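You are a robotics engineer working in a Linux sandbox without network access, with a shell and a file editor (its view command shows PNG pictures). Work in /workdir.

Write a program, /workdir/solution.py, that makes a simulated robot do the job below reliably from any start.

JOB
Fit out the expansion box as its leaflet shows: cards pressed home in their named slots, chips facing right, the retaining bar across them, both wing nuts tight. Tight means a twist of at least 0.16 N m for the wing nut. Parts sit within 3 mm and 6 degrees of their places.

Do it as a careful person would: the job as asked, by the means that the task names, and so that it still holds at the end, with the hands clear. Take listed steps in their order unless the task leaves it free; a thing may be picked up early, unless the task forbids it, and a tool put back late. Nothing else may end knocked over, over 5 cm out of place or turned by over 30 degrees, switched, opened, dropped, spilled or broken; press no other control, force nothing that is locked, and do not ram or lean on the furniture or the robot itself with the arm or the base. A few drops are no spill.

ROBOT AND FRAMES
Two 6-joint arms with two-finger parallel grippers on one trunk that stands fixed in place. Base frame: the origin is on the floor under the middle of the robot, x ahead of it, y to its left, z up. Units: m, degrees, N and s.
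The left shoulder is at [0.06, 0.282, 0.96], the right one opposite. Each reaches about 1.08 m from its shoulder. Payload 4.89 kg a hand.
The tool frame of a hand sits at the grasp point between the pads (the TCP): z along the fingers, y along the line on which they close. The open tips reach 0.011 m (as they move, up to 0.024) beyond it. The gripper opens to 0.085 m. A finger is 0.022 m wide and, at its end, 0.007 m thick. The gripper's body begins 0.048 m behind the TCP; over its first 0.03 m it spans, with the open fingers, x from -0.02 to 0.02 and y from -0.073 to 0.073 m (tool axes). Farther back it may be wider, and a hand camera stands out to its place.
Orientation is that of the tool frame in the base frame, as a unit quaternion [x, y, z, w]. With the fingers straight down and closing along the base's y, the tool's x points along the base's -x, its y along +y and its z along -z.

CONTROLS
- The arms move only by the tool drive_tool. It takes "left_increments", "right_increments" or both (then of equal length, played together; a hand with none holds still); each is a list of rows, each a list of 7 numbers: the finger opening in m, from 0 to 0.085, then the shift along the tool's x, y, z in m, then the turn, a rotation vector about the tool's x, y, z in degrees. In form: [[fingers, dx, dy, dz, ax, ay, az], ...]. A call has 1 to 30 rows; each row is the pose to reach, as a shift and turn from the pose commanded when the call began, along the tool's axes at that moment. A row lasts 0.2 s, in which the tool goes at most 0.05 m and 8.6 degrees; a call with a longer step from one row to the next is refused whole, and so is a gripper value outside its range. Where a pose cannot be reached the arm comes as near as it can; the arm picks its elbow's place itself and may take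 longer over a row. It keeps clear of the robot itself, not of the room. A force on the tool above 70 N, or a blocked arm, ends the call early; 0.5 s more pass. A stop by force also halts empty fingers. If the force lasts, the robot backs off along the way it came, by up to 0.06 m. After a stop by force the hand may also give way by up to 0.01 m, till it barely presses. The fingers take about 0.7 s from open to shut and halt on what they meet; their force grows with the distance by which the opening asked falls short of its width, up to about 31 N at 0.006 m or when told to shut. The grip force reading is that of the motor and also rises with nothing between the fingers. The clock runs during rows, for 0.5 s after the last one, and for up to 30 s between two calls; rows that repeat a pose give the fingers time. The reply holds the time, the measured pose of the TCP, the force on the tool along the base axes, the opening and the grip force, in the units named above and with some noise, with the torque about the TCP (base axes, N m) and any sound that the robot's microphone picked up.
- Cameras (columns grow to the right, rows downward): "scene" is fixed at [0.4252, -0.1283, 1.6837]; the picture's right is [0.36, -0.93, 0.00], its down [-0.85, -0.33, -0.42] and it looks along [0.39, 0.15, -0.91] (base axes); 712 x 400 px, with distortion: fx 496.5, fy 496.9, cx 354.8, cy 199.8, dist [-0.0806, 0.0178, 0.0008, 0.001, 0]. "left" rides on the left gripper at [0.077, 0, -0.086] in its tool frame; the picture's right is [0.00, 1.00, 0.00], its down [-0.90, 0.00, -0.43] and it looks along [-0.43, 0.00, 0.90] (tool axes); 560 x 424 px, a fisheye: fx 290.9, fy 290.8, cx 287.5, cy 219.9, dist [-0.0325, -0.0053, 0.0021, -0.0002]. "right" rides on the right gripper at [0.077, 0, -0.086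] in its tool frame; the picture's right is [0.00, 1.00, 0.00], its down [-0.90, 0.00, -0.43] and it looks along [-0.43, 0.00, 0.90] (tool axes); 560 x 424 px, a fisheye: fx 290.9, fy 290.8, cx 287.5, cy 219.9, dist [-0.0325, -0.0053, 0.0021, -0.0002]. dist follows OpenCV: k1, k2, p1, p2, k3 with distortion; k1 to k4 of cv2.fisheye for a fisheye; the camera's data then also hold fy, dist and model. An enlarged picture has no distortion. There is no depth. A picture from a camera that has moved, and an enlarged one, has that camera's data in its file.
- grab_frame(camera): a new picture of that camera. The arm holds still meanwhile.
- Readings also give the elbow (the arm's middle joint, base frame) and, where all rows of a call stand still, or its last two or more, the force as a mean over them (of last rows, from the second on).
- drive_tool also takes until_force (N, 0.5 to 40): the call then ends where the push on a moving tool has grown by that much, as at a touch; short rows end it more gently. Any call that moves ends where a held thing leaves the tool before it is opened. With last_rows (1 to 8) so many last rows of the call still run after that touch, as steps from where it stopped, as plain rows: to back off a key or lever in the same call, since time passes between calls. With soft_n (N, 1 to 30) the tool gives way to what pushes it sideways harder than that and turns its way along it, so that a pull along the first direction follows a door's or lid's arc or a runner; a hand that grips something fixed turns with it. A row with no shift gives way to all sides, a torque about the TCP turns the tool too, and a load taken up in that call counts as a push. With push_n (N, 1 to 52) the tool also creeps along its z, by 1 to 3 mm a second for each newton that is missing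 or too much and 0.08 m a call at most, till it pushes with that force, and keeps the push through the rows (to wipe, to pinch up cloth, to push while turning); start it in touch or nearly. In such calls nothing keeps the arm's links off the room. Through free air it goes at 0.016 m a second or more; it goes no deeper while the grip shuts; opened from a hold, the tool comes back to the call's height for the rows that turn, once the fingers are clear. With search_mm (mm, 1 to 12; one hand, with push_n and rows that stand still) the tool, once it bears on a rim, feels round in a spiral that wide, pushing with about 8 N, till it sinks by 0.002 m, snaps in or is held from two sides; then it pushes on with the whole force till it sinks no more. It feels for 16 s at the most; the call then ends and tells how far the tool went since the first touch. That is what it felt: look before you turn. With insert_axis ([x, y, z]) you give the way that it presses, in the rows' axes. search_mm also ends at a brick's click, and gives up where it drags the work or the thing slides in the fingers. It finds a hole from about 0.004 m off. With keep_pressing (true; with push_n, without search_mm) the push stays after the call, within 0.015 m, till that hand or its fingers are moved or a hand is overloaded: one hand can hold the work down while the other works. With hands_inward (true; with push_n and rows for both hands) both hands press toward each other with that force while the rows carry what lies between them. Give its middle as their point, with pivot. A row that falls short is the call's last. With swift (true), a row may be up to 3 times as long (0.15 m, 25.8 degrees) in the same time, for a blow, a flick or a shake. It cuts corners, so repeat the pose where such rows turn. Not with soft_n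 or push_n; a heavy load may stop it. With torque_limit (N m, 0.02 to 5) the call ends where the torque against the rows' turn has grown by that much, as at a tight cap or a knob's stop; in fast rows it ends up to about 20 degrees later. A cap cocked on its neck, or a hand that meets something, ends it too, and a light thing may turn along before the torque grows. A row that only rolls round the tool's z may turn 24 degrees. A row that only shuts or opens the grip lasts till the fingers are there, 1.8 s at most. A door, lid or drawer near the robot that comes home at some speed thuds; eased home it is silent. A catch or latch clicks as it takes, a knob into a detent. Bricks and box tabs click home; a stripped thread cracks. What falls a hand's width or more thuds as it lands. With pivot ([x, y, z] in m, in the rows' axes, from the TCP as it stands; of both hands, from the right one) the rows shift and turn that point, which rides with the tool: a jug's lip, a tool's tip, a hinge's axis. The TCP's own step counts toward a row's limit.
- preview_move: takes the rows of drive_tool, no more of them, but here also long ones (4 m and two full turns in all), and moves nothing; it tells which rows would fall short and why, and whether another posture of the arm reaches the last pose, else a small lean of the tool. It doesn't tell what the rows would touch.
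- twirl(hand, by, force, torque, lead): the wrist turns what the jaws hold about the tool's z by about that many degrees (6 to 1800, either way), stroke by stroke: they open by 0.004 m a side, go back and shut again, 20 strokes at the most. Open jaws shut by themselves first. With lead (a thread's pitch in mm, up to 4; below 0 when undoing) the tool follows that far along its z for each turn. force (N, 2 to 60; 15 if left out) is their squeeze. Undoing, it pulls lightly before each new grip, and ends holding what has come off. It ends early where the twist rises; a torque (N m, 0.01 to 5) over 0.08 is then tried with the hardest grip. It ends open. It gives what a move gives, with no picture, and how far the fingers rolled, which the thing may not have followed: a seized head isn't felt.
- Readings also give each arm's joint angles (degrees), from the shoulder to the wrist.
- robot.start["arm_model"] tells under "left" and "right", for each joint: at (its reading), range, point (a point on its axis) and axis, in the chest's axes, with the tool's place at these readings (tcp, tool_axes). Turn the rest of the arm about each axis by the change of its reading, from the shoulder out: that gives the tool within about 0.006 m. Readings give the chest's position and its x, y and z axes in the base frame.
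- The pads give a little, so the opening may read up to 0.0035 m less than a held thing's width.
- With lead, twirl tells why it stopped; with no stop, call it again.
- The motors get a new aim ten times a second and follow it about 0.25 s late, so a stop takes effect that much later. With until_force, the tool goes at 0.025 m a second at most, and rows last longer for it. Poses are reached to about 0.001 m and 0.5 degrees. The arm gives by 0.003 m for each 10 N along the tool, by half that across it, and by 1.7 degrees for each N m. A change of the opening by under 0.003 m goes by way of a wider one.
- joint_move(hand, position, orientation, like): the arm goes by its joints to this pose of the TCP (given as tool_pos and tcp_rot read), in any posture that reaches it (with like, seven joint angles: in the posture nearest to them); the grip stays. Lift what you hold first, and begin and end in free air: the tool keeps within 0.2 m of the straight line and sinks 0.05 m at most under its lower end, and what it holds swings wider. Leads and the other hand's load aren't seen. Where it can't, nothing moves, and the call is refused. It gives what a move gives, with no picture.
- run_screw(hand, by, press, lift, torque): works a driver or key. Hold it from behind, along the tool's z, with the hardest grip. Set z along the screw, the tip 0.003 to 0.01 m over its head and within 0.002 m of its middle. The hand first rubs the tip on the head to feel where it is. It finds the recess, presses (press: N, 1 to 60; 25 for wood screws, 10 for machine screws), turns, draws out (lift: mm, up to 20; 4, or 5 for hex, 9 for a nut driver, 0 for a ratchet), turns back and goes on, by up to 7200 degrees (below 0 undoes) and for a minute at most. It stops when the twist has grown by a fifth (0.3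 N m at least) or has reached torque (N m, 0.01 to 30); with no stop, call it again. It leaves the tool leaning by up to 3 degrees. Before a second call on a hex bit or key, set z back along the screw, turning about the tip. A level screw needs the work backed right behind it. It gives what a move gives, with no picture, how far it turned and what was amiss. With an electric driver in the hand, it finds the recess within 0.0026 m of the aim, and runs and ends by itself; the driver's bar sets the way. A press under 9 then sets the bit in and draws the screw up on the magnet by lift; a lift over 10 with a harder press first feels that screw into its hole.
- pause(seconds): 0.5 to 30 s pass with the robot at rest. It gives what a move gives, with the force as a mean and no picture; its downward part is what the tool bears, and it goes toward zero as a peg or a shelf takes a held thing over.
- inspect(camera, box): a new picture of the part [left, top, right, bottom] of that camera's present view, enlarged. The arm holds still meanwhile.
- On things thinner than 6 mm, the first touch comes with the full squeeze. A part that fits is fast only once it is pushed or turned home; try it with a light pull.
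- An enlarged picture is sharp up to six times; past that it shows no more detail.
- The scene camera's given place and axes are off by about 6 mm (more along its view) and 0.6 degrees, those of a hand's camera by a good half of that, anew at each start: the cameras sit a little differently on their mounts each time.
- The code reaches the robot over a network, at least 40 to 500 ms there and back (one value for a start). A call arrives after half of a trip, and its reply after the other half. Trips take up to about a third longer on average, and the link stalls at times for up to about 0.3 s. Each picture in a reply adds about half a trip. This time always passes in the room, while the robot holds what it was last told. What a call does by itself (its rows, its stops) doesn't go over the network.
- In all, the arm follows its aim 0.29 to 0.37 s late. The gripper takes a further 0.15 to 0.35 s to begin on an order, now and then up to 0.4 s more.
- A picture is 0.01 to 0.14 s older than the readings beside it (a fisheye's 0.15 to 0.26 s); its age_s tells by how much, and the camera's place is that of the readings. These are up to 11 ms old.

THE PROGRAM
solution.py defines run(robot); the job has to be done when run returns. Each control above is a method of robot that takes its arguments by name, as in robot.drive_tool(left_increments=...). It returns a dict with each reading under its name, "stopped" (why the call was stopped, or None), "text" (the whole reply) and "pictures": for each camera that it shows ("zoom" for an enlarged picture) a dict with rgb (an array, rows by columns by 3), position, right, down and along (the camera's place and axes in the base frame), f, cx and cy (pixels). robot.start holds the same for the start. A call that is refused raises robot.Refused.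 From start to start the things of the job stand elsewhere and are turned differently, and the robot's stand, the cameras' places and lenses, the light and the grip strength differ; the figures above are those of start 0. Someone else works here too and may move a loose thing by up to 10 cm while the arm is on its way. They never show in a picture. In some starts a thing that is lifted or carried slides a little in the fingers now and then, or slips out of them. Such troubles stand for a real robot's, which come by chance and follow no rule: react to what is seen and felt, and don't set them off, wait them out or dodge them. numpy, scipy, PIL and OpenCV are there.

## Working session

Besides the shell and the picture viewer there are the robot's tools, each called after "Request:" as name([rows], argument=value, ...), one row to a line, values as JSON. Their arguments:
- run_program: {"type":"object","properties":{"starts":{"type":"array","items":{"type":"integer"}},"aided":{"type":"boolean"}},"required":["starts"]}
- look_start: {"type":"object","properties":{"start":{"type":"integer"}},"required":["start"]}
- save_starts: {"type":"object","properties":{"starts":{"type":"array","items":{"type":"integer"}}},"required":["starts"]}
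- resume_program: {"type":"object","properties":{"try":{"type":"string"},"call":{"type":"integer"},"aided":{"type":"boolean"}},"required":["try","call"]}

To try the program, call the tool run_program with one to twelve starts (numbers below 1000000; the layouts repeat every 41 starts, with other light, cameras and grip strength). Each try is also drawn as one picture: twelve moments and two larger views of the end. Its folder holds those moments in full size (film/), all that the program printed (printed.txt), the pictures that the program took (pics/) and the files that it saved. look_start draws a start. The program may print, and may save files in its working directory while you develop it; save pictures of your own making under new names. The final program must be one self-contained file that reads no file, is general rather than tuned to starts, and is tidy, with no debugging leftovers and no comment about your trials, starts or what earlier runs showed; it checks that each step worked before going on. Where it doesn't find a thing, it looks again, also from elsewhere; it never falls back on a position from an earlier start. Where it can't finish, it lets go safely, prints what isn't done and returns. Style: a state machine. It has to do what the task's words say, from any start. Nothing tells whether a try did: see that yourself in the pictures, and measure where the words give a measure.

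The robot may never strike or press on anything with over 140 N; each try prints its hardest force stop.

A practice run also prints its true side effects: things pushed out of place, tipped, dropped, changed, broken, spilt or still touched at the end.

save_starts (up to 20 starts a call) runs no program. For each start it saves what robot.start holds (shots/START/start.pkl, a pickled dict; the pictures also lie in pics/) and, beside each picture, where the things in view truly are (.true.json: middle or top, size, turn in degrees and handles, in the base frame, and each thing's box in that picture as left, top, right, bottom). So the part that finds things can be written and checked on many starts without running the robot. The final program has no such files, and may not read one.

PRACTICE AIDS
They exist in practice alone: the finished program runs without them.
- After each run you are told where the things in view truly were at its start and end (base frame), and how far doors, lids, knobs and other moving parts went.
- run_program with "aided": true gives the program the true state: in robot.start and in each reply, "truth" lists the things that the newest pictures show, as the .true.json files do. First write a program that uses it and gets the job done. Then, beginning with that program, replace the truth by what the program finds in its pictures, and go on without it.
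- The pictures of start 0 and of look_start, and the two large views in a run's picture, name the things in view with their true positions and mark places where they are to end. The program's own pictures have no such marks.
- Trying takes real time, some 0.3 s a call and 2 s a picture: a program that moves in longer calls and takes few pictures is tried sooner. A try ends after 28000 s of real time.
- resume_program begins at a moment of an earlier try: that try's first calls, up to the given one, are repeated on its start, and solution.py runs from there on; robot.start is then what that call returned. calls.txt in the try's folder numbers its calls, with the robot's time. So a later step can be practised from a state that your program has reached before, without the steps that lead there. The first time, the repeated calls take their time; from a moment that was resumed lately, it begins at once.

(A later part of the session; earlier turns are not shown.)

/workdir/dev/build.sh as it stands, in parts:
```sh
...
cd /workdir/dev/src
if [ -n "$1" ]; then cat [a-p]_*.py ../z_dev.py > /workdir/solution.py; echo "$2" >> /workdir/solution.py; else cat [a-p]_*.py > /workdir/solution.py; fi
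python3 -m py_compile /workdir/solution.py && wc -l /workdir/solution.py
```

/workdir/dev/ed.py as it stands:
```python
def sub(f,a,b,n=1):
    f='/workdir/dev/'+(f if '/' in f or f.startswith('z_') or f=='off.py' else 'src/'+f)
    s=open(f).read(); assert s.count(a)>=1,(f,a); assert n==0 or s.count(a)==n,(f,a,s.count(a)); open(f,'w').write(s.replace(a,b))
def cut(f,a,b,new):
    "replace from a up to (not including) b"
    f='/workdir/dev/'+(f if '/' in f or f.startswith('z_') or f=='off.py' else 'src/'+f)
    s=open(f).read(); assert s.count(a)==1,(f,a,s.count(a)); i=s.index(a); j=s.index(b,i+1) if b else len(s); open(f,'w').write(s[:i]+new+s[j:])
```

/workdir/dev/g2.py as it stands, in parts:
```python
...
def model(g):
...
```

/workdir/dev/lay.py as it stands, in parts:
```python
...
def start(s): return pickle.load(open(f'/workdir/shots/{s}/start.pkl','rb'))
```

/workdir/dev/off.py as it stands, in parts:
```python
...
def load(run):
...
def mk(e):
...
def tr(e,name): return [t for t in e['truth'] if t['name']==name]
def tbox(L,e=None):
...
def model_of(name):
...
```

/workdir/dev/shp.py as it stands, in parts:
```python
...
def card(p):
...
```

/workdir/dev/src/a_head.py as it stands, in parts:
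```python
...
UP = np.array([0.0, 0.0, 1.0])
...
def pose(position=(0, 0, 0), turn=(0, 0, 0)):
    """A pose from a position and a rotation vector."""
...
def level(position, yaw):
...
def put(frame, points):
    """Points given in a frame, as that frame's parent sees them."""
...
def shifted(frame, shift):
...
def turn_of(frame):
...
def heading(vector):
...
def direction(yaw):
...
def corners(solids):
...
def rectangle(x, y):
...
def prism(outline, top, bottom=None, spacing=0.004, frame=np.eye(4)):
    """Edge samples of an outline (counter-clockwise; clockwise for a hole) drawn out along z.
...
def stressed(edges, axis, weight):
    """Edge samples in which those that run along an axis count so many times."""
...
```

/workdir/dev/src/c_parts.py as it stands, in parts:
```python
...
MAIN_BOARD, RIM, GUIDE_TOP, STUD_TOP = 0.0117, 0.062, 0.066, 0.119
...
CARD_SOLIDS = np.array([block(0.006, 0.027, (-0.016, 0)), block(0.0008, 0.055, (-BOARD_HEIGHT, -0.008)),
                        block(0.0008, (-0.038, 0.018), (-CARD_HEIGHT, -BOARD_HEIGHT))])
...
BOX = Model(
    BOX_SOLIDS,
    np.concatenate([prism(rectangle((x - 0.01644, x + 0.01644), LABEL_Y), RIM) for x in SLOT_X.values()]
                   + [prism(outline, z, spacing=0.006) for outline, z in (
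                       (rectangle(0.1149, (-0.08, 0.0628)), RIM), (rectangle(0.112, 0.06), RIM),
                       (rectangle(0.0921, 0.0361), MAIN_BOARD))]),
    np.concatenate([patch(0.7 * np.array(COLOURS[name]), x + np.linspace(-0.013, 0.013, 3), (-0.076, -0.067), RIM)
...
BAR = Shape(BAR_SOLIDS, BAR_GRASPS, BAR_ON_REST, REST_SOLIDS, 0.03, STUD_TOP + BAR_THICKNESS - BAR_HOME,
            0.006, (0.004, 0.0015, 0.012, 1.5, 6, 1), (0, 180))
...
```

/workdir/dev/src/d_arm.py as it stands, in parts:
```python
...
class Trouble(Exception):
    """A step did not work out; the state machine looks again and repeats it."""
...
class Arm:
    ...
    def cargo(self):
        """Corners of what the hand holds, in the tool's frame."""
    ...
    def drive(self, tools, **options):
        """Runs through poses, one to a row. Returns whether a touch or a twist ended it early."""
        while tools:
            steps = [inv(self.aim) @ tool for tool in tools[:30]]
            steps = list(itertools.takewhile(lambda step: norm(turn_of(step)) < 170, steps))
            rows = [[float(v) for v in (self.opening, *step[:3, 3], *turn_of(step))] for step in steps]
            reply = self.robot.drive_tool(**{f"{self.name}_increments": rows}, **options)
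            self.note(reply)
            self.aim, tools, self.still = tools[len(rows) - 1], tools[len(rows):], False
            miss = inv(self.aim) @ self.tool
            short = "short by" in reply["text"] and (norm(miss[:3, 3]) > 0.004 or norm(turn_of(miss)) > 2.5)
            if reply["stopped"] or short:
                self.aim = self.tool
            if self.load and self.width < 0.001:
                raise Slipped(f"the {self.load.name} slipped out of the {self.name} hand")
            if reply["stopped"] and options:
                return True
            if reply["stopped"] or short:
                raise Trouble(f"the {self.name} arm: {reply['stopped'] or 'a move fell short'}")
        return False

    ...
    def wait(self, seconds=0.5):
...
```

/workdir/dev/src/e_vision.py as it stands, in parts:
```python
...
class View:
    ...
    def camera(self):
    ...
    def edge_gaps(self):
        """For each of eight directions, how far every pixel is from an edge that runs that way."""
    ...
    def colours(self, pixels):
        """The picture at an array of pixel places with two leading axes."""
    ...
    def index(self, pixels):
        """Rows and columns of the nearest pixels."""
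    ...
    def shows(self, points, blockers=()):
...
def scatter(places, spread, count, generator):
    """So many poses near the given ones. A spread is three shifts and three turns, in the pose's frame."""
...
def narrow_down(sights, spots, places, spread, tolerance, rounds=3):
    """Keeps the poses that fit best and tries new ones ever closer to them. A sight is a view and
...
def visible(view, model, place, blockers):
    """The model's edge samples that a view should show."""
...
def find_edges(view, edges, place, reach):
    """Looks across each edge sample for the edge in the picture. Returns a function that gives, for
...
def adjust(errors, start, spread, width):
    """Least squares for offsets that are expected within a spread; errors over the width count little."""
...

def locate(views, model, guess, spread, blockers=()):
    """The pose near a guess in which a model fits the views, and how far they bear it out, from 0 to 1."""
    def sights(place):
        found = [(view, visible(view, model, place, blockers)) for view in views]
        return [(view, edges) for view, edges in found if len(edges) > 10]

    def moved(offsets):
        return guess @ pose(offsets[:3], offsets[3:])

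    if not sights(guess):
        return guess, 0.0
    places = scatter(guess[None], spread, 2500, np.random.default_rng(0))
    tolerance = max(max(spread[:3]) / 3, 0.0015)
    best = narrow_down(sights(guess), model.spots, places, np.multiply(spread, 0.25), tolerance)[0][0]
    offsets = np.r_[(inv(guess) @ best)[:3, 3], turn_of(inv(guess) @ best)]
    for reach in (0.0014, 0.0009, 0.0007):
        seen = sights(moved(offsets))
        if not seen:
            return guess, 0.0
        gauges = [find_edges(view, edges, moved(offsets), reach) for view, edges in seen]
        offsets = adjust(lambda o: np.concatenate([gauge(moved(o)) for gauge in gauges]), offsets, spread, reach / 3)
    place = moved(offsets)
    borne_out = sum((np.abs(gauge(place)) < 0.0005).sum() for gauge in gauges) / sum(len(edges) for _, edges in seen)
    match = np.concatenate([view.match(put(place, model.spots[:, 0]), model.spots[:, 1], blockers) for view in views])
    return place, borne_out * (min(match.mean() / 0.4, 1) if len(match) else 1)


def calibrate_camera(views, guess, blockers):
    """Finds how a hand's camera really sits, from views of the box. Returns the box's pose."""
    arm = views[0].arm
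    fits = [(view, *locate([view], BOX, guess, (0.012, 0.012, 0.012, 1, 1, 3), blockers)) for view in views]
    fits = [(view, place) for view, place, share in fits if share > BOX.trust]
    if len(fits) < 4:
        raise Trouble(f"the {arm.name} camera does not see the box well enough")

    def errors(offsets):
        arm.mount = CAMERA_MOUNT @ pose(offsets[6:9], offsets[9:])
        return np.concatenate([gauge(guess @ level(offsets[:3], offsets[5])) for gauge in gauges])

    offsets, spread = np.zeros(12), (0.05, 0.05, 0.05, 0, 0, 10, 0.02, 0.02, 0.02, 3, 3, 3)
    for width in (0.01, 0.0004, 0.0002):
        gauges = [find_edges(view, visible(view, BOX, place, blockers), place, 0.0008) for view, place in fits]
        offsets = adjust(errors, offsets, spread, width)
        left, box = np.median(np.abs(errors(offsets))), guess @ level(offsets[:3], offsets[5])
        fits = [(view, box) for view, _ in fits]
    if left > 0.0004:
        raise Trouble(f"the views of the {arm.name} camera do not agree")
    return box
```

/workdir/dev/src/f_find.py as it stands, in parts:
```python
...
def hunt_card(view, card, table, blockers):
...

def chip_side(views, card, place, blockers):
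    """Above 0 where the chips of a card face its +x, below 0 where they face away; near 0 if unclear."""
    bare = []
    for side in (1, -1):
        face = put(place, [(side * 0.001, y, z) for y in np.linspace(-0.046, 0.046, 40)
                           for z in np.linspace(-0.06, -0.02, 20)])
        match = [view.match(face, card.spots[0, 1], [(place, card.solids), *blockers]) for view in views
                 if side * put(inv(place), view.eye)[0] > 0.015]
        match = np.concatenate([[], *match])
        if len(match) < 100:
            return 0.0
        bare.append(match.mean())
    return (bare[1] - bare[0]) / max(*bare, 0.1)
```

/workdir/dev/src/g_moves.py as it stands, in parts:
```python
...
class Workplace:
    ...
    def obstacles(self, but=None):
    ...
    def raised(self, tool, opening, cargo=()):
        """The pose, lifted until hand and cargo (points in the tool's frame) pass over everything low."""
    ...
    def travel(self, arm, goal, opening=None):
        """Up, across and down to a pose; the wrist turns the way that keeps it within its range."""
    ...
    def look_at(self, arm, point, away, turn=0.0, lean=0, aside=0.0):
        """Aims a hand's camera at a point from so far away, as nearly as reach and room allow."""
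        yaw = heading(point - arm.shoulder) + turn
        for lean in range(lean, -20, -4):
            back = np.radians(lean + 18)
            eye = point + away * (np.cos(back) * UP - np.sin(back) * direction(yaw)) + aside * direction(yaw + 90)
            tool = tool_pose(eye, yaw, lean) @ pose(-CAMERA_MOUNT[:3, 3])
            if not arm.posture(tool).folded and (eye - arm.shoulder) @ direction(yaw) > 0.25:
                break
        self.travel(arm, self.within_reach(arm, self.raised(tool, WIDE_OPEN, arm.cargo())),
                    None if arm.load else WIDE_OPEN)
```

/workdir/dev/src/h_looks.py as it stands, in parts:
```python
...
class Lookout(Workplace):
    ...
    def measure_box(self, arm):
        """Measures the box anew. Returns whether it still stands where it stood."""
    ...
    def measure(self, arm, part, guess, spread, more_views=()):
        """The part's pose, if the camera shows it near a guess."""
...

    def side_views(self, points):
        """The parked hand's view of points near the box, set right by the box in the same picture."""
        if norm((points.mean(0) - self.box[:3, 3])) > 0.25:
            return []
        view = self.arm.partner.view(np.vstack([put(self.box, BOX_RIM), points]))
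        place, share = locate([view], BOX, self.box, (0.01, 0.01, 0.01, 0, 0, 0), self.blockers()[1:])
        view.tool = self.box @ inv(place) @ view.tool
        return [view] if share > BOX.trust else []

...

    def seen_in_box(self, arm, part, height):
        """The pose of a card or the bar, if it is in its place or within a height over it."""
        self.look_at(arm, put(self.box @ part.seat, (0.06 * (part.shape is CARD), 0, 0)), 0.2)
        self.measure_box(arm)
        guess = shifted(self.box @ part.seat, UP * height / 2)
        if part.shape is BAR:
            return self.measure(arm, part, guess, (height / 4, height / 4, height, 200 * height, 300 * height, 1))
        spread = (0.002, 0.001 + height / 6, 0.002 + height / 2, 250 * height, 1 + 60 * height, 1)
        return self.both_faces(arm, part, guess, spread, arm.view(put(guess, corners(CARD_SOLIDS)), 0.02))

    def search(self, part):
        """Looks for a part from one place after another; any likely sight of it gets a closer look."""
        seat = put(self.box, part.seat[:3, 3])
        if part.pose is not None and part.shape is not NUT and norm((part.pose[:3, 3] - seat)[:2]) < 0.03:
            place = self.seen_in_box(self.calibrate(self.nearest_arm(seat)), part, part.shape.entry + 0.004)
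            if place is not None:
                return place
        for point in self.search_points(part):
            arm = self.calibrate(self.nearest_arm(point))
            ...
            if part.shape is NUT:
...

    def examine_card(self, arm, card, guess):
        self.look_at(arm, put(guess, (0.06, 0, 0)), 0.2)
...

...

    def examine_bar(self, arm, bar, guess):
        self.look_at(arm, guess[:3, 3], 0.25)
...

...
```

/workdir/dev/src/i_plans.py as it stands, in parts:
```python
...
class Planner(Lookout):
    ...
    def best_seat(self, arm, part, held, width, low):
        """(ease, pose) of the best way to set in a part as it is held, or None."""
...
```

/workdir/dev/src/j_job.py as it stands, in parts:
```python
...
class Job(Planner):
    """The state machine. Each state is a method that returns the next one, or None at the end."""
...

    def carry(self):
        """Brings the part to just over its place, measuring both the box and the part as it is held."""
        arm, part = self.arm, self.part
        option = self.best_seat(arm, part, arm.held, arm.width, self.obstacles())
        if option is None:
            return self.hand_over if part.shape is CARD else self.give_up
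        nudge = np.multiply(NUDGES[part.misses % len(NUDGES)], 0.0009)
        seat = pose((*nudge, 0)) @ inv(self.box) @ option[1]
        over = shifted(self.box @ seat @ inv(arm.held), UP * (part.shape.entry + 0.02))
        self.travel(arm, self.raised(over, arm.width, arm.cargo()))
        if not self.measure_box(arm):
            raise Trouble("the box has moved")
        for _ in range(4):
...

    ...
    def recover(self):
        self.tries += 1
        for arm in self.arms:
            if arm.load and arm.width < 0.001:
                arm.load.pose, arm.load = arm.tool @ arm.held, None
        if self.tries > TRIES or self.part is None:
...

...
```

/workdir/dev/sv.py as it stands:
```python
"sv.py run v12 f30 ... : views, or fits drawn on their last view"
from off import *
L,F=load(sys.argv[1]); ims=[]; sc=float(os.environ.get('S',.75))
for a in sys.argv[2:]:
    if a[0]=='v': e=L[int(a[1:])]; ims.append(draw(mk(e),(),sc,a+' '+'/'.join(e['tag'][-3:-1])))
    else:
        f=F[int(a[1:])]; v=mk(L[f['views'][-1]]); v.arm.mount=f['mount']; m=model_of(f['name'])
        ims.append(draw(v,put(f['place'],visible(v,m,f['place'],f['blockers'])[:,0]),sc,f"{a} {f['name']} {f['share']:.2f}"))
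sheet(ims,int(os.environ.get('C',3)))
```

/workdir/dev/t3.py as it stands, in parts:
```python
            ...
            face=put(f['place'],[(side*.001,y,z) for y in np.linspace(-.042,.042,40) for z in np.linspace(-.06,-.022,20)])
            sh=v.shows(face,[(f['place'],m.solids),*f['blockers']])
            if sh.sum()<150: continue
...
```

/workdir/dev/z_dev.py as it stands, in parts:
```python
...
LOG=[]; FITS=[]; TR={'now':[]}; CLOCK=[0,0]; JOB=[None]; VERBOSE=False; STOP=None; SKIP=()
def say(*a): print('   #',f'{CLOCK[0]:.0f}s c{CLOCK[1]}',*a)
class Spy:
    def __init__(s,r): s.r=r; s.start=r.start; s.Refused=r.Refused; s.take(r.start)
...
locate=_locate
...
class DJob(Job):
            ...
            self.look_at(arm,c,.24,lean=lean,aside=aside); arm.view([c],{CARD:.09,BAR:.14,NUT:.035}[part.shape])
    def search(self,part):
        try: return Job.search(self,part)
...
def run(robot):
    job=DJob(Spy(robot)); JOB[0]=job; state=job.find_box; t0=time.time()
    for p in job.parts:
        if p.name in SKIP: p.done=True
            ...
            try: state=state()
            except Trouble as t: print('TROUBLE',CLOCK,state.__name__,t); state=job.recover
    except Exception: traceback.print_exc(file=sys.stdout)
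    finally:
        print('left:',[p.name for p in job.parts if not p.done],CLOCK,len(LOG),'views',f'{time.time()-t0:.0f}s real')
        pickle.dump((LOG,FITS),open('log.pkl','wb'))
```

```bash
cd /workdir/dev; cut -c1-230 ../runs/028_start11/printed.txt | head -12; cat > t2.py <<'EOF'
from off import *
np.set_printoptions(precision=1,suppress=True,linewidth=200,floatmode='fixed')
def err(place,e,name):
    t=tr(e,name)
    if not t: return None
    t=t[0]; c=put(place,(0,0,-.043)); return np.r_[place[:3,:3].T@(c-t['centre'])*1000,np.degrees(np.arccos(place[2,2]))-t['tilt']]
V={'a':(.01,.01,.01,0,0,0),'b':(.01,.01,.01,.4,.4,.4),'c':(.01,.01,.01,0,0,.5)}
R={k:[] for k in V}
for run in sys.argv[1:]:
    L,F=load(run); n=0
    for k,(f,g) in enumerate(zip(F,F[1:])):
        if 'side_views' in f['tag'] and 'card' in g['name'] and len(g['views'])==2 and n<3:
            ew,eo=[L[i] for i in g['views']]; o=mk(eo); m=model_of(g['name']); out=[]; n+=1
            if err(g['place'],eo,g['name']) is None: continue
            for key,sp in V.items():
                w=mk(ew); B,sb=locate([w],BOX,ew['box'],sp,f['blockers']); w.tool=ew['box']@inv(B)@w.tool
                p,s=locate([w,o],m,g['guess'],g['spread'],g['blockers']); c=err(p,eo,g['name']); R[key].append(c); out+=[c,f'{s:.2f} {sb:.2f}']
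            print(run[9:],k,*out,w.camera[:3,:3].T@(B-ew['box'])[:3,3]*1000,'box',(ew['box']-tbox(L,ew))[:3,3]*1000)
for k in R: print(k,np.sqrt(np.mean(np.square(R[k]),0)).round(2).tolist(),np.abs(R[k]).max(0))
EOF
python3 t2.py 028_start{2,4,7,8,10,13,14,15,22,31}
```

```text
   # 0s c0 find_box memory card left
   # 8s c4 survey memory card left
the memory card is in place
TROUBLE [192.4, 133] pick the video card slipped out of the left hand
   # 193s c134 stopped: stopped in row 1 (left hand): the held thing left the tool; the commanded pose is now the measured one
   # 204s c139 LYING 36 {'name': 'video card', 'centre': [0.8, -0.077, 0.762], 'size': [0.012, 0.11, 0.086], 'yaw': -84.0, 'tilt': 111, 'foot_top_z': [0.739, 0.785]}
Traceback (most recent call last):
  File "solution.py", line 1631, in search
    try: return Job.search(self,part)
                ~~~~~~~~~~^^^^^^^^^^^
  File "solution.py", line 1127, in search
    arm = self.calibrate(self.nearest_arm(point))
2 15 [-0.4  0.5 -1.6  0.6] 0.74 0.69 [-0.2  0.7 -1.6  0.6] 0.76 0.83 [-0.1  1.0 -1.8  0.5] 0.72 0.84 [-0.7  2.1  2.4] box [-0.5  0.4  0.0]
2 17 [ 0.5 -0.9  0.2  0.1] 0.90 0.87 [ 0.5 -0.8  0.3  0.2] 0.91 0.99 [ 0.5 -0.7  0.2  0.2] 0.89 0.98 [ 0.6  0.1 -0.0] box [-0.5  0.4  0.0]
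2 19 [ 0.1 -0.8  0.1  0.2] 0.90 0.87 [ 0.1 -0.6  0.2  0.3] 0.87 0.99 [ 0.1 -0.5  0.1  0.3] 0.84 0.98 [ 0.6  0.1 -0.0] box [-0.5  0.4  0.0]
4 15 [-0.1  1.5 -1.1 -0.1] 0.63 0.79 [-0.2  1.7 -1.4  0.0] 0.74 0.81 [-0.1  0.8 -1.0  0.1] 0.67 0.80 [-1.9  1.3  3.2] box [-0.4 -0.4 -0.0]
4 17 [ 0.2 -0.5  0.1  0.5] 0.82 0.93 [ 0.2 -0.5 -0.1  1.0] 0.78 0.94 [ 0.1 -0.4  0.2  0.7] 0.79 0.93 [ 0.1 -0.1  1.4] box [-0.4 -0.4 -0.0]
4 19 [ 0.2 -1.2 -0.1  0.1] 0.86 0.94 [ 0.3 -1.1 -0.2  0.2] 0.78 0.94 [ 0.2 -1.1 -0.1  0.0] 0.87 0.94 [ 0.1 -0.2  1.4] box [-0.4 -0.4 -0.0]
7 15 [-0.2  0.4 -0.9  0.1] 0.80 0.87 [-0.1  0.1 -0.8  0.2] 0.82 0.88 [-0.2  0.2 -0.8  0.1] 0.82 0.89 [-0.1 -0.2 -0.5] box [-0.3 -0.3 -0.3]
7 17 [ 0.1 -0.2 -1.6  0.8] 0.73 0.73 [ 0.1 -0.2 -1.5  1.0] 0.66 0.76 [ 0.1 -0.3 -1.6  0.6] 0.70 0.75 [-1.9  1.5  2.0] box [-0.3 -0.3 -0.3]
7 19 [ 0.0 -0.5 -1.3 -0.7] 0.71 0.74 [ 0.4 -0.3 -1.5 -0.0] 0.65 0.76 [ 0.3 -0.5 -1.3 -0.2] 0.66 0.75 [-1.9  1.5  2.1] box [-0.3 -0.3 -0.3]
8 15 [ 0.5 -1.0 -0.4  0.5] 0.86 0.86 [ 0.6 -1.2 -0.3  0.6] 0.83 0.84 [ 0.5 -0.9 -0.3  0.5] 0.85 0.85 [1.4 0.2 0.5] box [-0.2 -0.7  0.0]
8 17 [-0.5 -0.7  0.5  0.3] 0.85 0.82 [-0.4 -0.8  0.6  0.2] 0.84 0.84 [-0.4 -0.7  0.5  0.2] 0.84 0.82 [1.4 0.2 0.1] box [-0.2 -0.7  0.0]
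8 24 [ 0.6 -0.1 -0.7 -0.0] 0.73 0.90 [ 0.4 -0.3 -0.6 -0.0] 0.73 0.87 [ 0.4 -0.3 -0.7 -0.1] 0.74 0.92 [-0.1  0.5 -0.5] box [ 0.0 -0.5 -0.1]
10 15 [-0.7 -0.1 -0.7  0.2] 0.81 0.93 [-0.7 -0.3 -0.7  0.2] 0.84 0.94 [-0.7  0.9  0.0  0.7] 0.70 0.75 [-0.6 -2.4 -1.6] box [ 0.7 -0.1 -0.4]
10 17 [ 0.2  0.2 -0.5  0.3] 0.86 0.93 [ 0.2  0.2 -0.3  0.3] 0.87 0.94 [ 0.2  0.2 -0.4  0.3] 0.87 0.94 [-2.0 -0.7  0.6] box [ 0.7 -0.1 -0.4]
10 24 [ 0.1  1.1  0.9 -0.5] 0.74 0.75 [ 0.2  0.2  0.3 -0.5] 0.84 0.81 [ 0.3  0.0 -0.0 -0.5] 0.85 0.91 [-1.8 -0.4  0.0] box [ 0.3  0.1 -0.3]
13 11 [-0.4  0.3 -0.1 -0.5] 0.98 0.53 [-0.4 -0.1 -1.3  0.2] 0.72 0.74 [-0.4  0.3 -0.1 -0.5] 0.98 0.65 [-0.8 -2.7 12.8] box [ 0.5 -0.8 -0.2]
13 13 [ 0.6  1.1 -0.6  0.5] 0.79 0.56 [ 0.7  1.0 -0.5  0.5] 0.78 0.75 [ 0.5  0.9 -0.3  0.5] 0.77 0.68 [-0.8 -2.8 12.2] box [ 0.5 -0.8 -0.2]
14 15 [ 0.5  2.5 -1.6 -0.4] 0.76 0.74 [ 0.4  2.3 -1.5 -0.3] 0.66 0.87 [ 0.2  1.8 -1.5 -0.4] 0.73 0.85 [-3.8  1.7  1.2] box [ 0.3 -0.5 -0.0]
14 17 [0.1 0.1 0.4 0.6] 0.83 0.84 [0.2 0.3 0.3 0.4] 0.87 0.97 [0.2 0.2 0.4 0.4] 0.86 0.97 [-1.8  0.3 -0.8] box [ 0.3 -0.5 -0.0]
14 19 [-0.1 -0.3 -0.5  0.3] 0.82 0.84 [-0.1 -0.2 -0.7  0.2] 0.86 0.97 [-0.1 -0.2 -0.6  0.2] 0.85 0.97 [-1.9  0.3 -0.8] box [ 0.3 -0.5 -0.0]
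15 9 [-0.2  0.3 -1.0 -0.4] 0.68 0.77 [ 0.0  0.2 -0.6 -0.5] 0.74 0.82 [ 0.4  0.3 -1.6 -0.4] 0.68 0.74 [ 2.0 -1.8 -2.6] box [ 0.2 -0.6 -0.0]
15 11 [ 0.8  0.3 -0.5  0.7] 0.71 0.84 [ 0.6  0.1 -0.1  0.5] 0.62 0.85 [ 0.7  0.2 -0.4  0.6] 0.70 0.83 [ 1.9 -1.8 -2.4] box [ 0.2 -0.6 -0.0]
15 13 [ 0.4  0.3 -0.6  0.1] 0.66 0.82 [ 0.2 -0.3  0.1  0.2] 0.70 0.86 [ 0.6 -0.1 -0.6  0.4] 0.74 0.83 [ 1.9 -1.8 -2.4] box [ 0.2 -0.6 -0.0]
22 9 [ 0.5  0.6 -0.7 -0.2] 0.74 0.69 [ 0.4  0.0 -0.1 -0.2] 0.76 0.70 [ 0.1  0.4 -0.7  0.0] 0.75 0.75 [-7.3  2.3 -0.7] box [ 0.2  0.4 -0.3]
22 11 [ 1.0  0.5 -0.8  0.3] 0.76 0.73 [ 0.9  0.3 -0.6  0.3] 0.70 0.78 [ 0.7  0.1 -0.5  0.4] 0.72 0.78 [-7.5  2.5  0.2] box [ 0.2  0.4 -0.3]
22 21 [ 0.5  0.6 -0.2  0.3] 0.76 0.71 [0.5 0.4 0.1 0.2] 0.78 0.77 [ 0.4  0.5 -0.1  0.2] 0.72 0.77 [-7.3  2.3 -0.5] box [-0.2 -0.1 -0.2]
31 15 [-0.4 -0.4 -0.8  0.2] 0.76 0.80 [-0.2 -0.5 -0.7  0.2] 0.77 0.87 [-0.3 -0.3 -0.5  0.2] 0.77 0.83 [-1.7 -0.1 -0.0] box [0.3 0.5 0.1]
31 17 [ 0.1 -0.9 -0.1  0.4] 0.78 0.77 [ 0.3 -0.6  0.1  0.4] 0.77 0.85 [ 0.2 -0.7  0.2  0.4] 0.79 0.82 [-1.8 -0.1  0.0] box [0.3 0.5 0.1]
a [0.43, 0.82, 0.81, 0.41] [1.0 2.5 1.6 0.8]
b [0.39, 0.75, 0.78, 0.42] [0.9 2.3 1.6 1.0]
c [0.37, 0.64, 0.78, 0.41] [0.7 1.8 1.8 0.7]
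```

```bash
cd /workdir/dev; S=1.15 C=2 python3 sv.py 028_start14 f15 f17; python3 - <<'EOF'
from off import *
L,F=load('028_start14')
for k in (15,17,19):
    e=L[F[k]['views'][0]]; p=e['pic']; print(e['tool'][:3,3],p['position'],p['along'],p['f'],p['cx'],p['cy'],p['age_s'],e['clock'])
EOF
```

```text
[0.499  0.4189 1.1206] [0.4503 0.513  1.1663] [ 0.3634 -0.6834 -0.6332] 1295.9 272.3 21.9 0.25 [126.7, 81]
[0.499  0.4189 1.1206] [0.4502 0.5131 1.1663] [ 0.3635 -0.6833 -0.6332] 1328.6 272.4 103.3 0.247 [141.0, 93]
[0.499  0.4189 1.1206] [0.4503 0.5131 1.1663] [ 0.3635 -0.6834 -0.6332] 1328.6 272.4 103.3 0.25 [149.6, 101]
```

View /workdir/view/a.png

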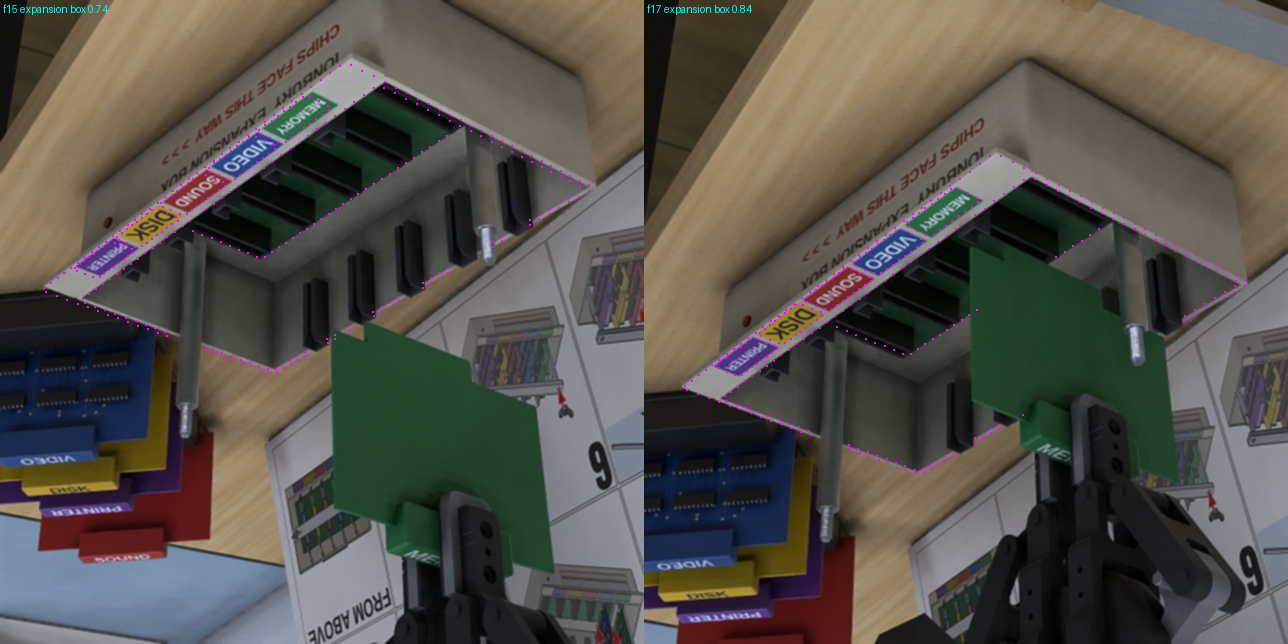

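```bash
cd /workdir/dev; python3 - <<'EOF'
from ed import *
cut('e_vision.py','def locate(','def calibrate_camera','''def locate(views, model, guess, spread, blockers=()):
    """The pose near a guess in which a model fits the views, and how far they bear it out, from 0 to 1."""
    def sights(place):
        found = [(view, visible(view, model, place, blockers)) for view in views]
        return [(view, edges) for view, edges in found if len(edges) > 10]

    def moved(offsets):
        return guess @ pose(offsets[:3], offsets[3:])

    def fit(start, scope, tolerance):
        if not sights(start):
            return guess, 0.0
        places = scatter(start[None], scope, 2500, np.random.default_rng(0))
        rough = inv(guess) @ narrow_down(sights(start), model.spots, places, np.multiply(scope, 0.25), tolerance)[0][0]
        offsets = np.r_[rough[:3, 3], turn_of(rough)]
        for reach in (0.0014, 0.0009, 0.0007):
            seen = sights(moved(offsets))
            if not seen:
                return guess, 0.0
            gauges = [find_edges(view, edges, moved(offsets), reach) for view, edges in seen]
            offsets = adjust(lambda o: np.concatenate([gauge(moved(o)) for gauge in gauges]), offsets, spread, reach / 3)
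        place = moved(offsets)
        borne_out = sum((np.abs(gauge(place)) < 0.0005).sum() for gauge in gauges) / sum(len(edges) for _, edges in seen)
        spots = put(place, model.spots[:, 0])
        match = np.concatenate([view.match(spots, model.spots[:, 1], blockers) for view in views])
        return place, borne_out * (min(match.mean() / 0.4, 1) if len(match) else 1)

    first = fit(guess, spread, max(max(spread[:3]) / 3, 0.0015))
    if first[1] > 0.95 or max(spread[:3]) <= 0.004:
        return first
    return max(first, fit(first[0], np.minimum(spread, (0.004, 0.004, 0.004, 2, 2, 2)), 0.001), key=lambda pair: pair[1])


''')
cut('f_find.py','def chip_side(',None,'''def chip_side(views, place, blockers):
    """Above 0 where the chips of a card face its +x, below 0 where they face away: they make a face busy."""
    votes = 0.0
    for view in views:
        eye = put(inv(place), view.eye) + 0.04 * UP
        face = put(place, [(np.sign(eye[0]) * 0.001, y, z) for y in np.linspace(-0.042, 0.042, 40)
                           for z in np.linspace(-0.06, -0.022, 20)])
        pixels, seen = view.pixels(face), view.shows(face, [(place, CARD_SOLIDS), *blockers])
        levels = np.where(seen, np.log(view.colours(pixels[None])[0].sum(1) + 10), np.nan).reshape(40, 20)
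        steps = np.abs(np.r_[np.diff(levels, axis=0).ravel(), np.diff(levels, axis=1).ravel()])
        if abs(eye[0]) > 0.18 * norm(eye) and np.isfinite(steps).sum() > 300:
            edgy = max((view.edge_gaps.min(0)[view.index(pixels[seen])] < 1.5).mean(), 0.1)
            votes += np.sign(eye[0]) * (np.log(np.nanpercentile(steps, 75) / 0.11) + np.log(edgy / 0.23))
    return votes
''')
EOF
python3 t2.py 028_start{2,4,7,8,10,13,14,15,22,31} | grep -E "^(2 15|4 15|7 1|14 15|13|[abc] )"; python3 - <<'EOF'
from ed import *
sub('c_parts.py','''                   + [prism(outline, z, spacing=0.006) for outline, z in (
                       (rectangle(0.1149, (-0.08, 0.0628)), RIM), (rectangle(0.112, 0.06), RIM),
                       (rectangle(0.0921, 0.0361), MAIN_BOARD))]),''','''                   + [stressed(prism(outline, z, spacing=0.006), 1, 2) for outline, z in (
                       (rectangle(0.1149, (-0.08, 0.0628)), RIM), (rectangle(0.112, 0.06), RIM),
                       (rectangle(0.0921, 0.0361), MAIN_BOARD))]),''')
EOF
python3 t2.py 028_start{2,4,7,8,10,13,14,15,22,31} | grep -E "^(2 15|4 15|7 1|14 15|13|[abc] )"
```

```text
2 15 [-0.0 -0.9 -0.5  0.4] 0.83 0.84 [ 0.0 -1.0 -0.3  0.3] 0.77 1.00 [ 0.0 -0.7 -0.5  0.3] 0.79 1.00 [0.6 0.5 0.2] box [-0.5  0.4  0.0]
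4 15 [-0.2  0.8 -1.0  0.2] 0.66 0.79 [-0.2  1.7 -1.4  0.0] 0.74 0.81 [-0.1  0.8 -1.0  0.1] 0.67 0.80 [-1.9  1.3  3.2] box [-0.4 -0.4 -0.0]
7 15 [-0.2  0.4 -0.9  0.1] 0.80 0.87 [-0.2  0.1 -0.8  0.1] 0.82 0.88 [-0.2  0.2 -0.8  0.1] 0.83 0.89 [-0.1 -0.2 -0.5] box [-0.3 -0.3 -0.3]
7 17 [ 0.1 -0.2 -1.6  0.8] 0.73 0.74 [ 0.1 -0.2 -1.5  0.8] 0.73 0.77 [ 0.1 -0.3 -1.8  0.2] 0.73 0.75 [-1.9  1.5  2.0] box [-0.3 -0.3 -0.3]
7 19 [-0.0 -0.7 -1.2 -0.9] 0.72 0.74 [ 0.4 -0.3 -1.5 -0.0] 0.65 0.76 [ 0.0 -0.8 -1.6 -0.1] 0.69 0.75 [-1.9  1.5  2.1] box [-0.3 -0.3 -0.3]
13 11 [-0.4  0.3 -0.1 -0.5] 0.98 0.53 [-0.4  0.3 -1.8 -0.0] 0.77 0.74 [-0.4  0.3 -0.1 -0.5] 0.98 0.65 [-0.8 -2.7 12.8] box [ 0.5 -0.8 -0.2]
13 13 [ 0.6  1.1 -0.6  0.4] 0.79 0.56 [ 0.7  1.0 -0.5  0.5] 0.78 0.75 [ 0.5  0.9 -0.3  0.5] 0.77 0.68 [-0.8 -2.8 12.2] box [ 0.5 -0.8 -0.2]
14 15 [ 0.8  0.4 -0.1 -0.3] 0.84 0.86 [ 0.4  2.3 -1.5 -0.3] 0.66 0.87 [ 0.2  1.8 -1.5 -0.4] 0.75 0.85 [-3.8  1.7  1.2] box [ 0.3 -0.5 -0.0]
a [0.43, 0.65, 0.67, 0.41] [1.0 1.2 1.6 0.9]
b [0.39, 0.76, 0.76, 0.34] [0.9 2.3 1.8 0.8]
c [0.37, 0.64, 0.74, 0.37] [0.8 1.8 1.8 0.6]
2 15 [-0.0 -1.0 -0.5  0.4] 0.81 0.85 [ 0.0 -1.0 -0.2  0.3] 0.80 1.00 [ 0.0 -0.7 -0.5  0.3] 0.78 1.00 [ 0.7  0.4 -0.3] box [-0.5  0.4  0.0]
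4 15 [ 0.1 -0.4  0.6 -0.4] 0.77 0.92 [ 0.2 -0.3  0.2 -0.5] 0.81 0.93 [ 0.1 -0.4  0.6 -0.4] 0.79 0.92 [ 0.1 -0.1  1.4] box [-0.4 -0.4 -0.0]
7 15 [-0.2  0.4 -0.9  0.1] 0.80 0.87 [-0.2  0.1 -0.8  0.1] 0.82 0.89 [-0.2  0.2 -0.8  0.1] 0.82 0.89 [-0.1 -0.2 -0.4] box [-0.3 -0.3 -0.3]
7 17 [ 0.1 -0.1 -1.9  0.3] 0.73 0.73 [-0.9  0.7  0.1  0.2] 0.71 0.83 [ 0.1 -0.3 -1.8  0.2] 0.72 0.74 [-1.9  1.5  2.0] box [-0.3 -0.3 -0.3]
7 19 [-0.0 -0.7 -1.2 -0.9] 0.73 0.71 [-0.2  0.3  0.1 -0.1] 0.87 0.90 [-0.1  0.3  0.0 -0.2] 0.87 0.90 [-0.4 -0.3  0.0] box [-0.3 -0.3 -0.3]
13 11 [-0.4  0.3 -0.1 -0.5] 0.98 0.60 [-0.3  0.6 -0.4 -0.6] 0.84 0.79 [-0.4  0.3 -0.1 -0.5] 0.98 0.62 [-0.7 -2.5 13.4] box [ 0.5 -0.8 -0.2]
13 13 [ 0.5  1.4 -0.7  0.8] 0.79 0.64 [ 0.6  1.0 -0.5  0.5] 0.77 0.79 [ 0.5  1.1 -0.4  0.6] 0.78 0.68 [-0.8 -2.6 12.9] box [ 0.5 -0.8 -0.2]
14 15 [ 0.7  0.4 -0.1 -0.3] 0.84 0.87 [ 0.7  0.4 -0.3 -0.2] 0.81 0.95 [ 0.7  0.2 -0.1 -0.1] 0.81 0.95 [-1.9  0.3 -0.5] box [ 0.3 -0.5 -0.0]
a [0.44, 0.64, 0.68, 0.42] [1.0 1.4 1.9 0.9]
b [0.43, 0.57, 0.41, 0.36] [0.9 1.2 0.8 0.7]
c [0.38, 0.51, 0.6, 0.35] [0.7 1.1 1.8 0.7]
```

```bash
cd /workdir/dev; python3 - <<'EOF'
from ed import *
sub('g_moves.py','range(lean, -20, -4)','range(lean, lean - 45, -4)')
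sub('h_looks.py','(0.01, 0.01, 0.01, 0, 0, 0), self.blockers()[1:])','(0.012, 0.012, 0.012, 0.4, 0.4, 0.4), self.blockers()[1:])')
cut('h_looks.py','    def seen_in_box(','    def search(','''    def seen_in_box(self, arm, part, height):
        """The pose of a card or the bar, if it is in its place or within a height over it."""
        self.look_at(arm, put(self.box, part.seat[:3, 3]), 0.2)
        self.measure_box(arm)
        guess = shifted(self.box @ part.seat, UP * height / 2)
        if part.shape is BAR:
            return self.measure(arm, part, guess, (height / 4, height / 4, height, 200 * height, 300 * height, 1))
        views = [arm.view(put(guess, corners(CARD_SOLIDS)), 0.02), self.face_view(arm, guess, 0.1)]
        spread = (0.002, 0.001 + height / 6, 0.002 + height / 2, 250 * height, 1 + 60 * height, 1)
        return self.read_card(arm, part, guess, spread, views)

''')
cut('h_looks.py','    def examine_card(','    def examine_bar','''    def face_view(self, arm, place, aside):
        """A view of an upright card from so far off its plane, on the arm's side of it if above 0."""
        toward = place[:3, 0] @ direction(heading(arm.shoulder - place[:3, 3]))
        self.look_at(arm, put(place, (np.copysign(1, toward) * aside - 0.06 * toward, 0, 0)), 0.2)
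        return arm.view(put(place, corners(CARD_SOLIDS)), 0.02)

    def examine_card(self, arm, card, guess):
        view = self.face_view(arm, guess, 0.08)
        options = [place for _, place in hunt_card(view, card.model, self.table, self.backdrop)]
        guess = next((place for place in options if norm((place - guess)[:3, 3]) < 0.04), guess)
        return self.read_card(arm, card, guess, (0.005, 0.006, 0.002, 3, 3, 4), [view])

    def read_card(self, arm, card, guess, spread, views):
        """The pose of an upright card, chips toward +x, or None. Adds views until it is clear where the chips are."""
        blockers = self.blockers(card)
        for aside in (None, -0.08, 0.14, -0.14):
            if aside:
                views.append(self.face_view(arm, guess, aside))
            place, share = locate(views, card.model, guess, spread, blockers)
            if share < card.model.trust:
                return None
            side = chip_side(views, place, blockers)
            if abs(side) > 0.5:
                return place @ level((0, 0, 0), 0 if side > 0 else 180)

''')
sub('d_arm.py','''            if self.load and self.width < 0.001:
''','''            if self.load and (self.width < 0.001 or "held thing left" in str(reply["stopped"])):
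''')
sub('j_job.py','''        self.tries += 1
        for arm in self.arms:
''','''        self.tries += 1
        for arm in self.arms:
            arm.wait()
''')
sub('z_dev.py',"def say(*a): print('   #',f'{CLOCK[0]:.0f}s c{CLOCK[1]}',*a)","DEV=open('dev.txt','w')\ndef say(*a): print(f'{CLOCK[0]:.0f}s c{CLOCK[1]}',*a,file=DEV,flush=True)")
sub('z_dev.py',"except Trouble as t: print('TROUBLE',CLOCK,state.__name__,t); state=job.recover","except Trouble as t: say('TROUBLE',state.__name__,t); n+=1; state=job.recover")
sub('z_dev.py',"t0=time.time()\n","t0=time.time(); n=0\n")
sub('z_dev.py',"except Exception: traceback.print_exc(file=sys.stdout)","except Exception as e: traceback.print_exc(file=DEV); DEV.flush(); P('CRASH',repr(e))")
sub('z_dev.py',"        print('left:',[p.name for p in job.parts if not p.done],","        P(n,'troubles; left:',[p.name for p in job.parts if not p.done],")
sub('z_dev.py',"class Spy:","P=print\ndef print(*a,**k):\n    if k: P(*a,**k)\n    else: say(*a)\nclass Spy:")
sub('z_dev.py',"    def search(self,part):","""    def carry(self):
        arm,part=self.arm,self.part
        if DROP and DROP(part) and not getattr(part,'dropped',0):
            part.dropped=1; rng=np.random.default_rng(int(abs(self.box[0,3]*1e6)+len(LOG)))
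            o=self.best_seat(arm,part,arm.held,arm.width,self.obstacles()); seat=o[1] if o else self.box@part.seat
            goal=self.raised(seat@inv(arm.held),arm.width,arm.cargo()); rows=[]
            old=arm.drive; arm.drive=lambda tools,**k: rows.extend(tools)
            self.travel(arm,goal); del arm.drive
            k=int(rng.uniform(0,1)*len(rows)); arm.drive(rows[:k+1]); arm.opening=arm.width+.006; arm.drive([arm.aim]); part.pose=arm.tool@arm.held; arm.load=None
            raise Trouble('DROPPED on purpose')
        return Job.carry(self)
    def search(self,part):""")
EOF
./build.sh dev 'NOTURN=True; GALLERY=True; TRIES=5; DROP=lambda p: p.name[:4] in ("memo","soun","prin","reta","left","righ")'
```

```text
1680 /workdir/solution.py
```

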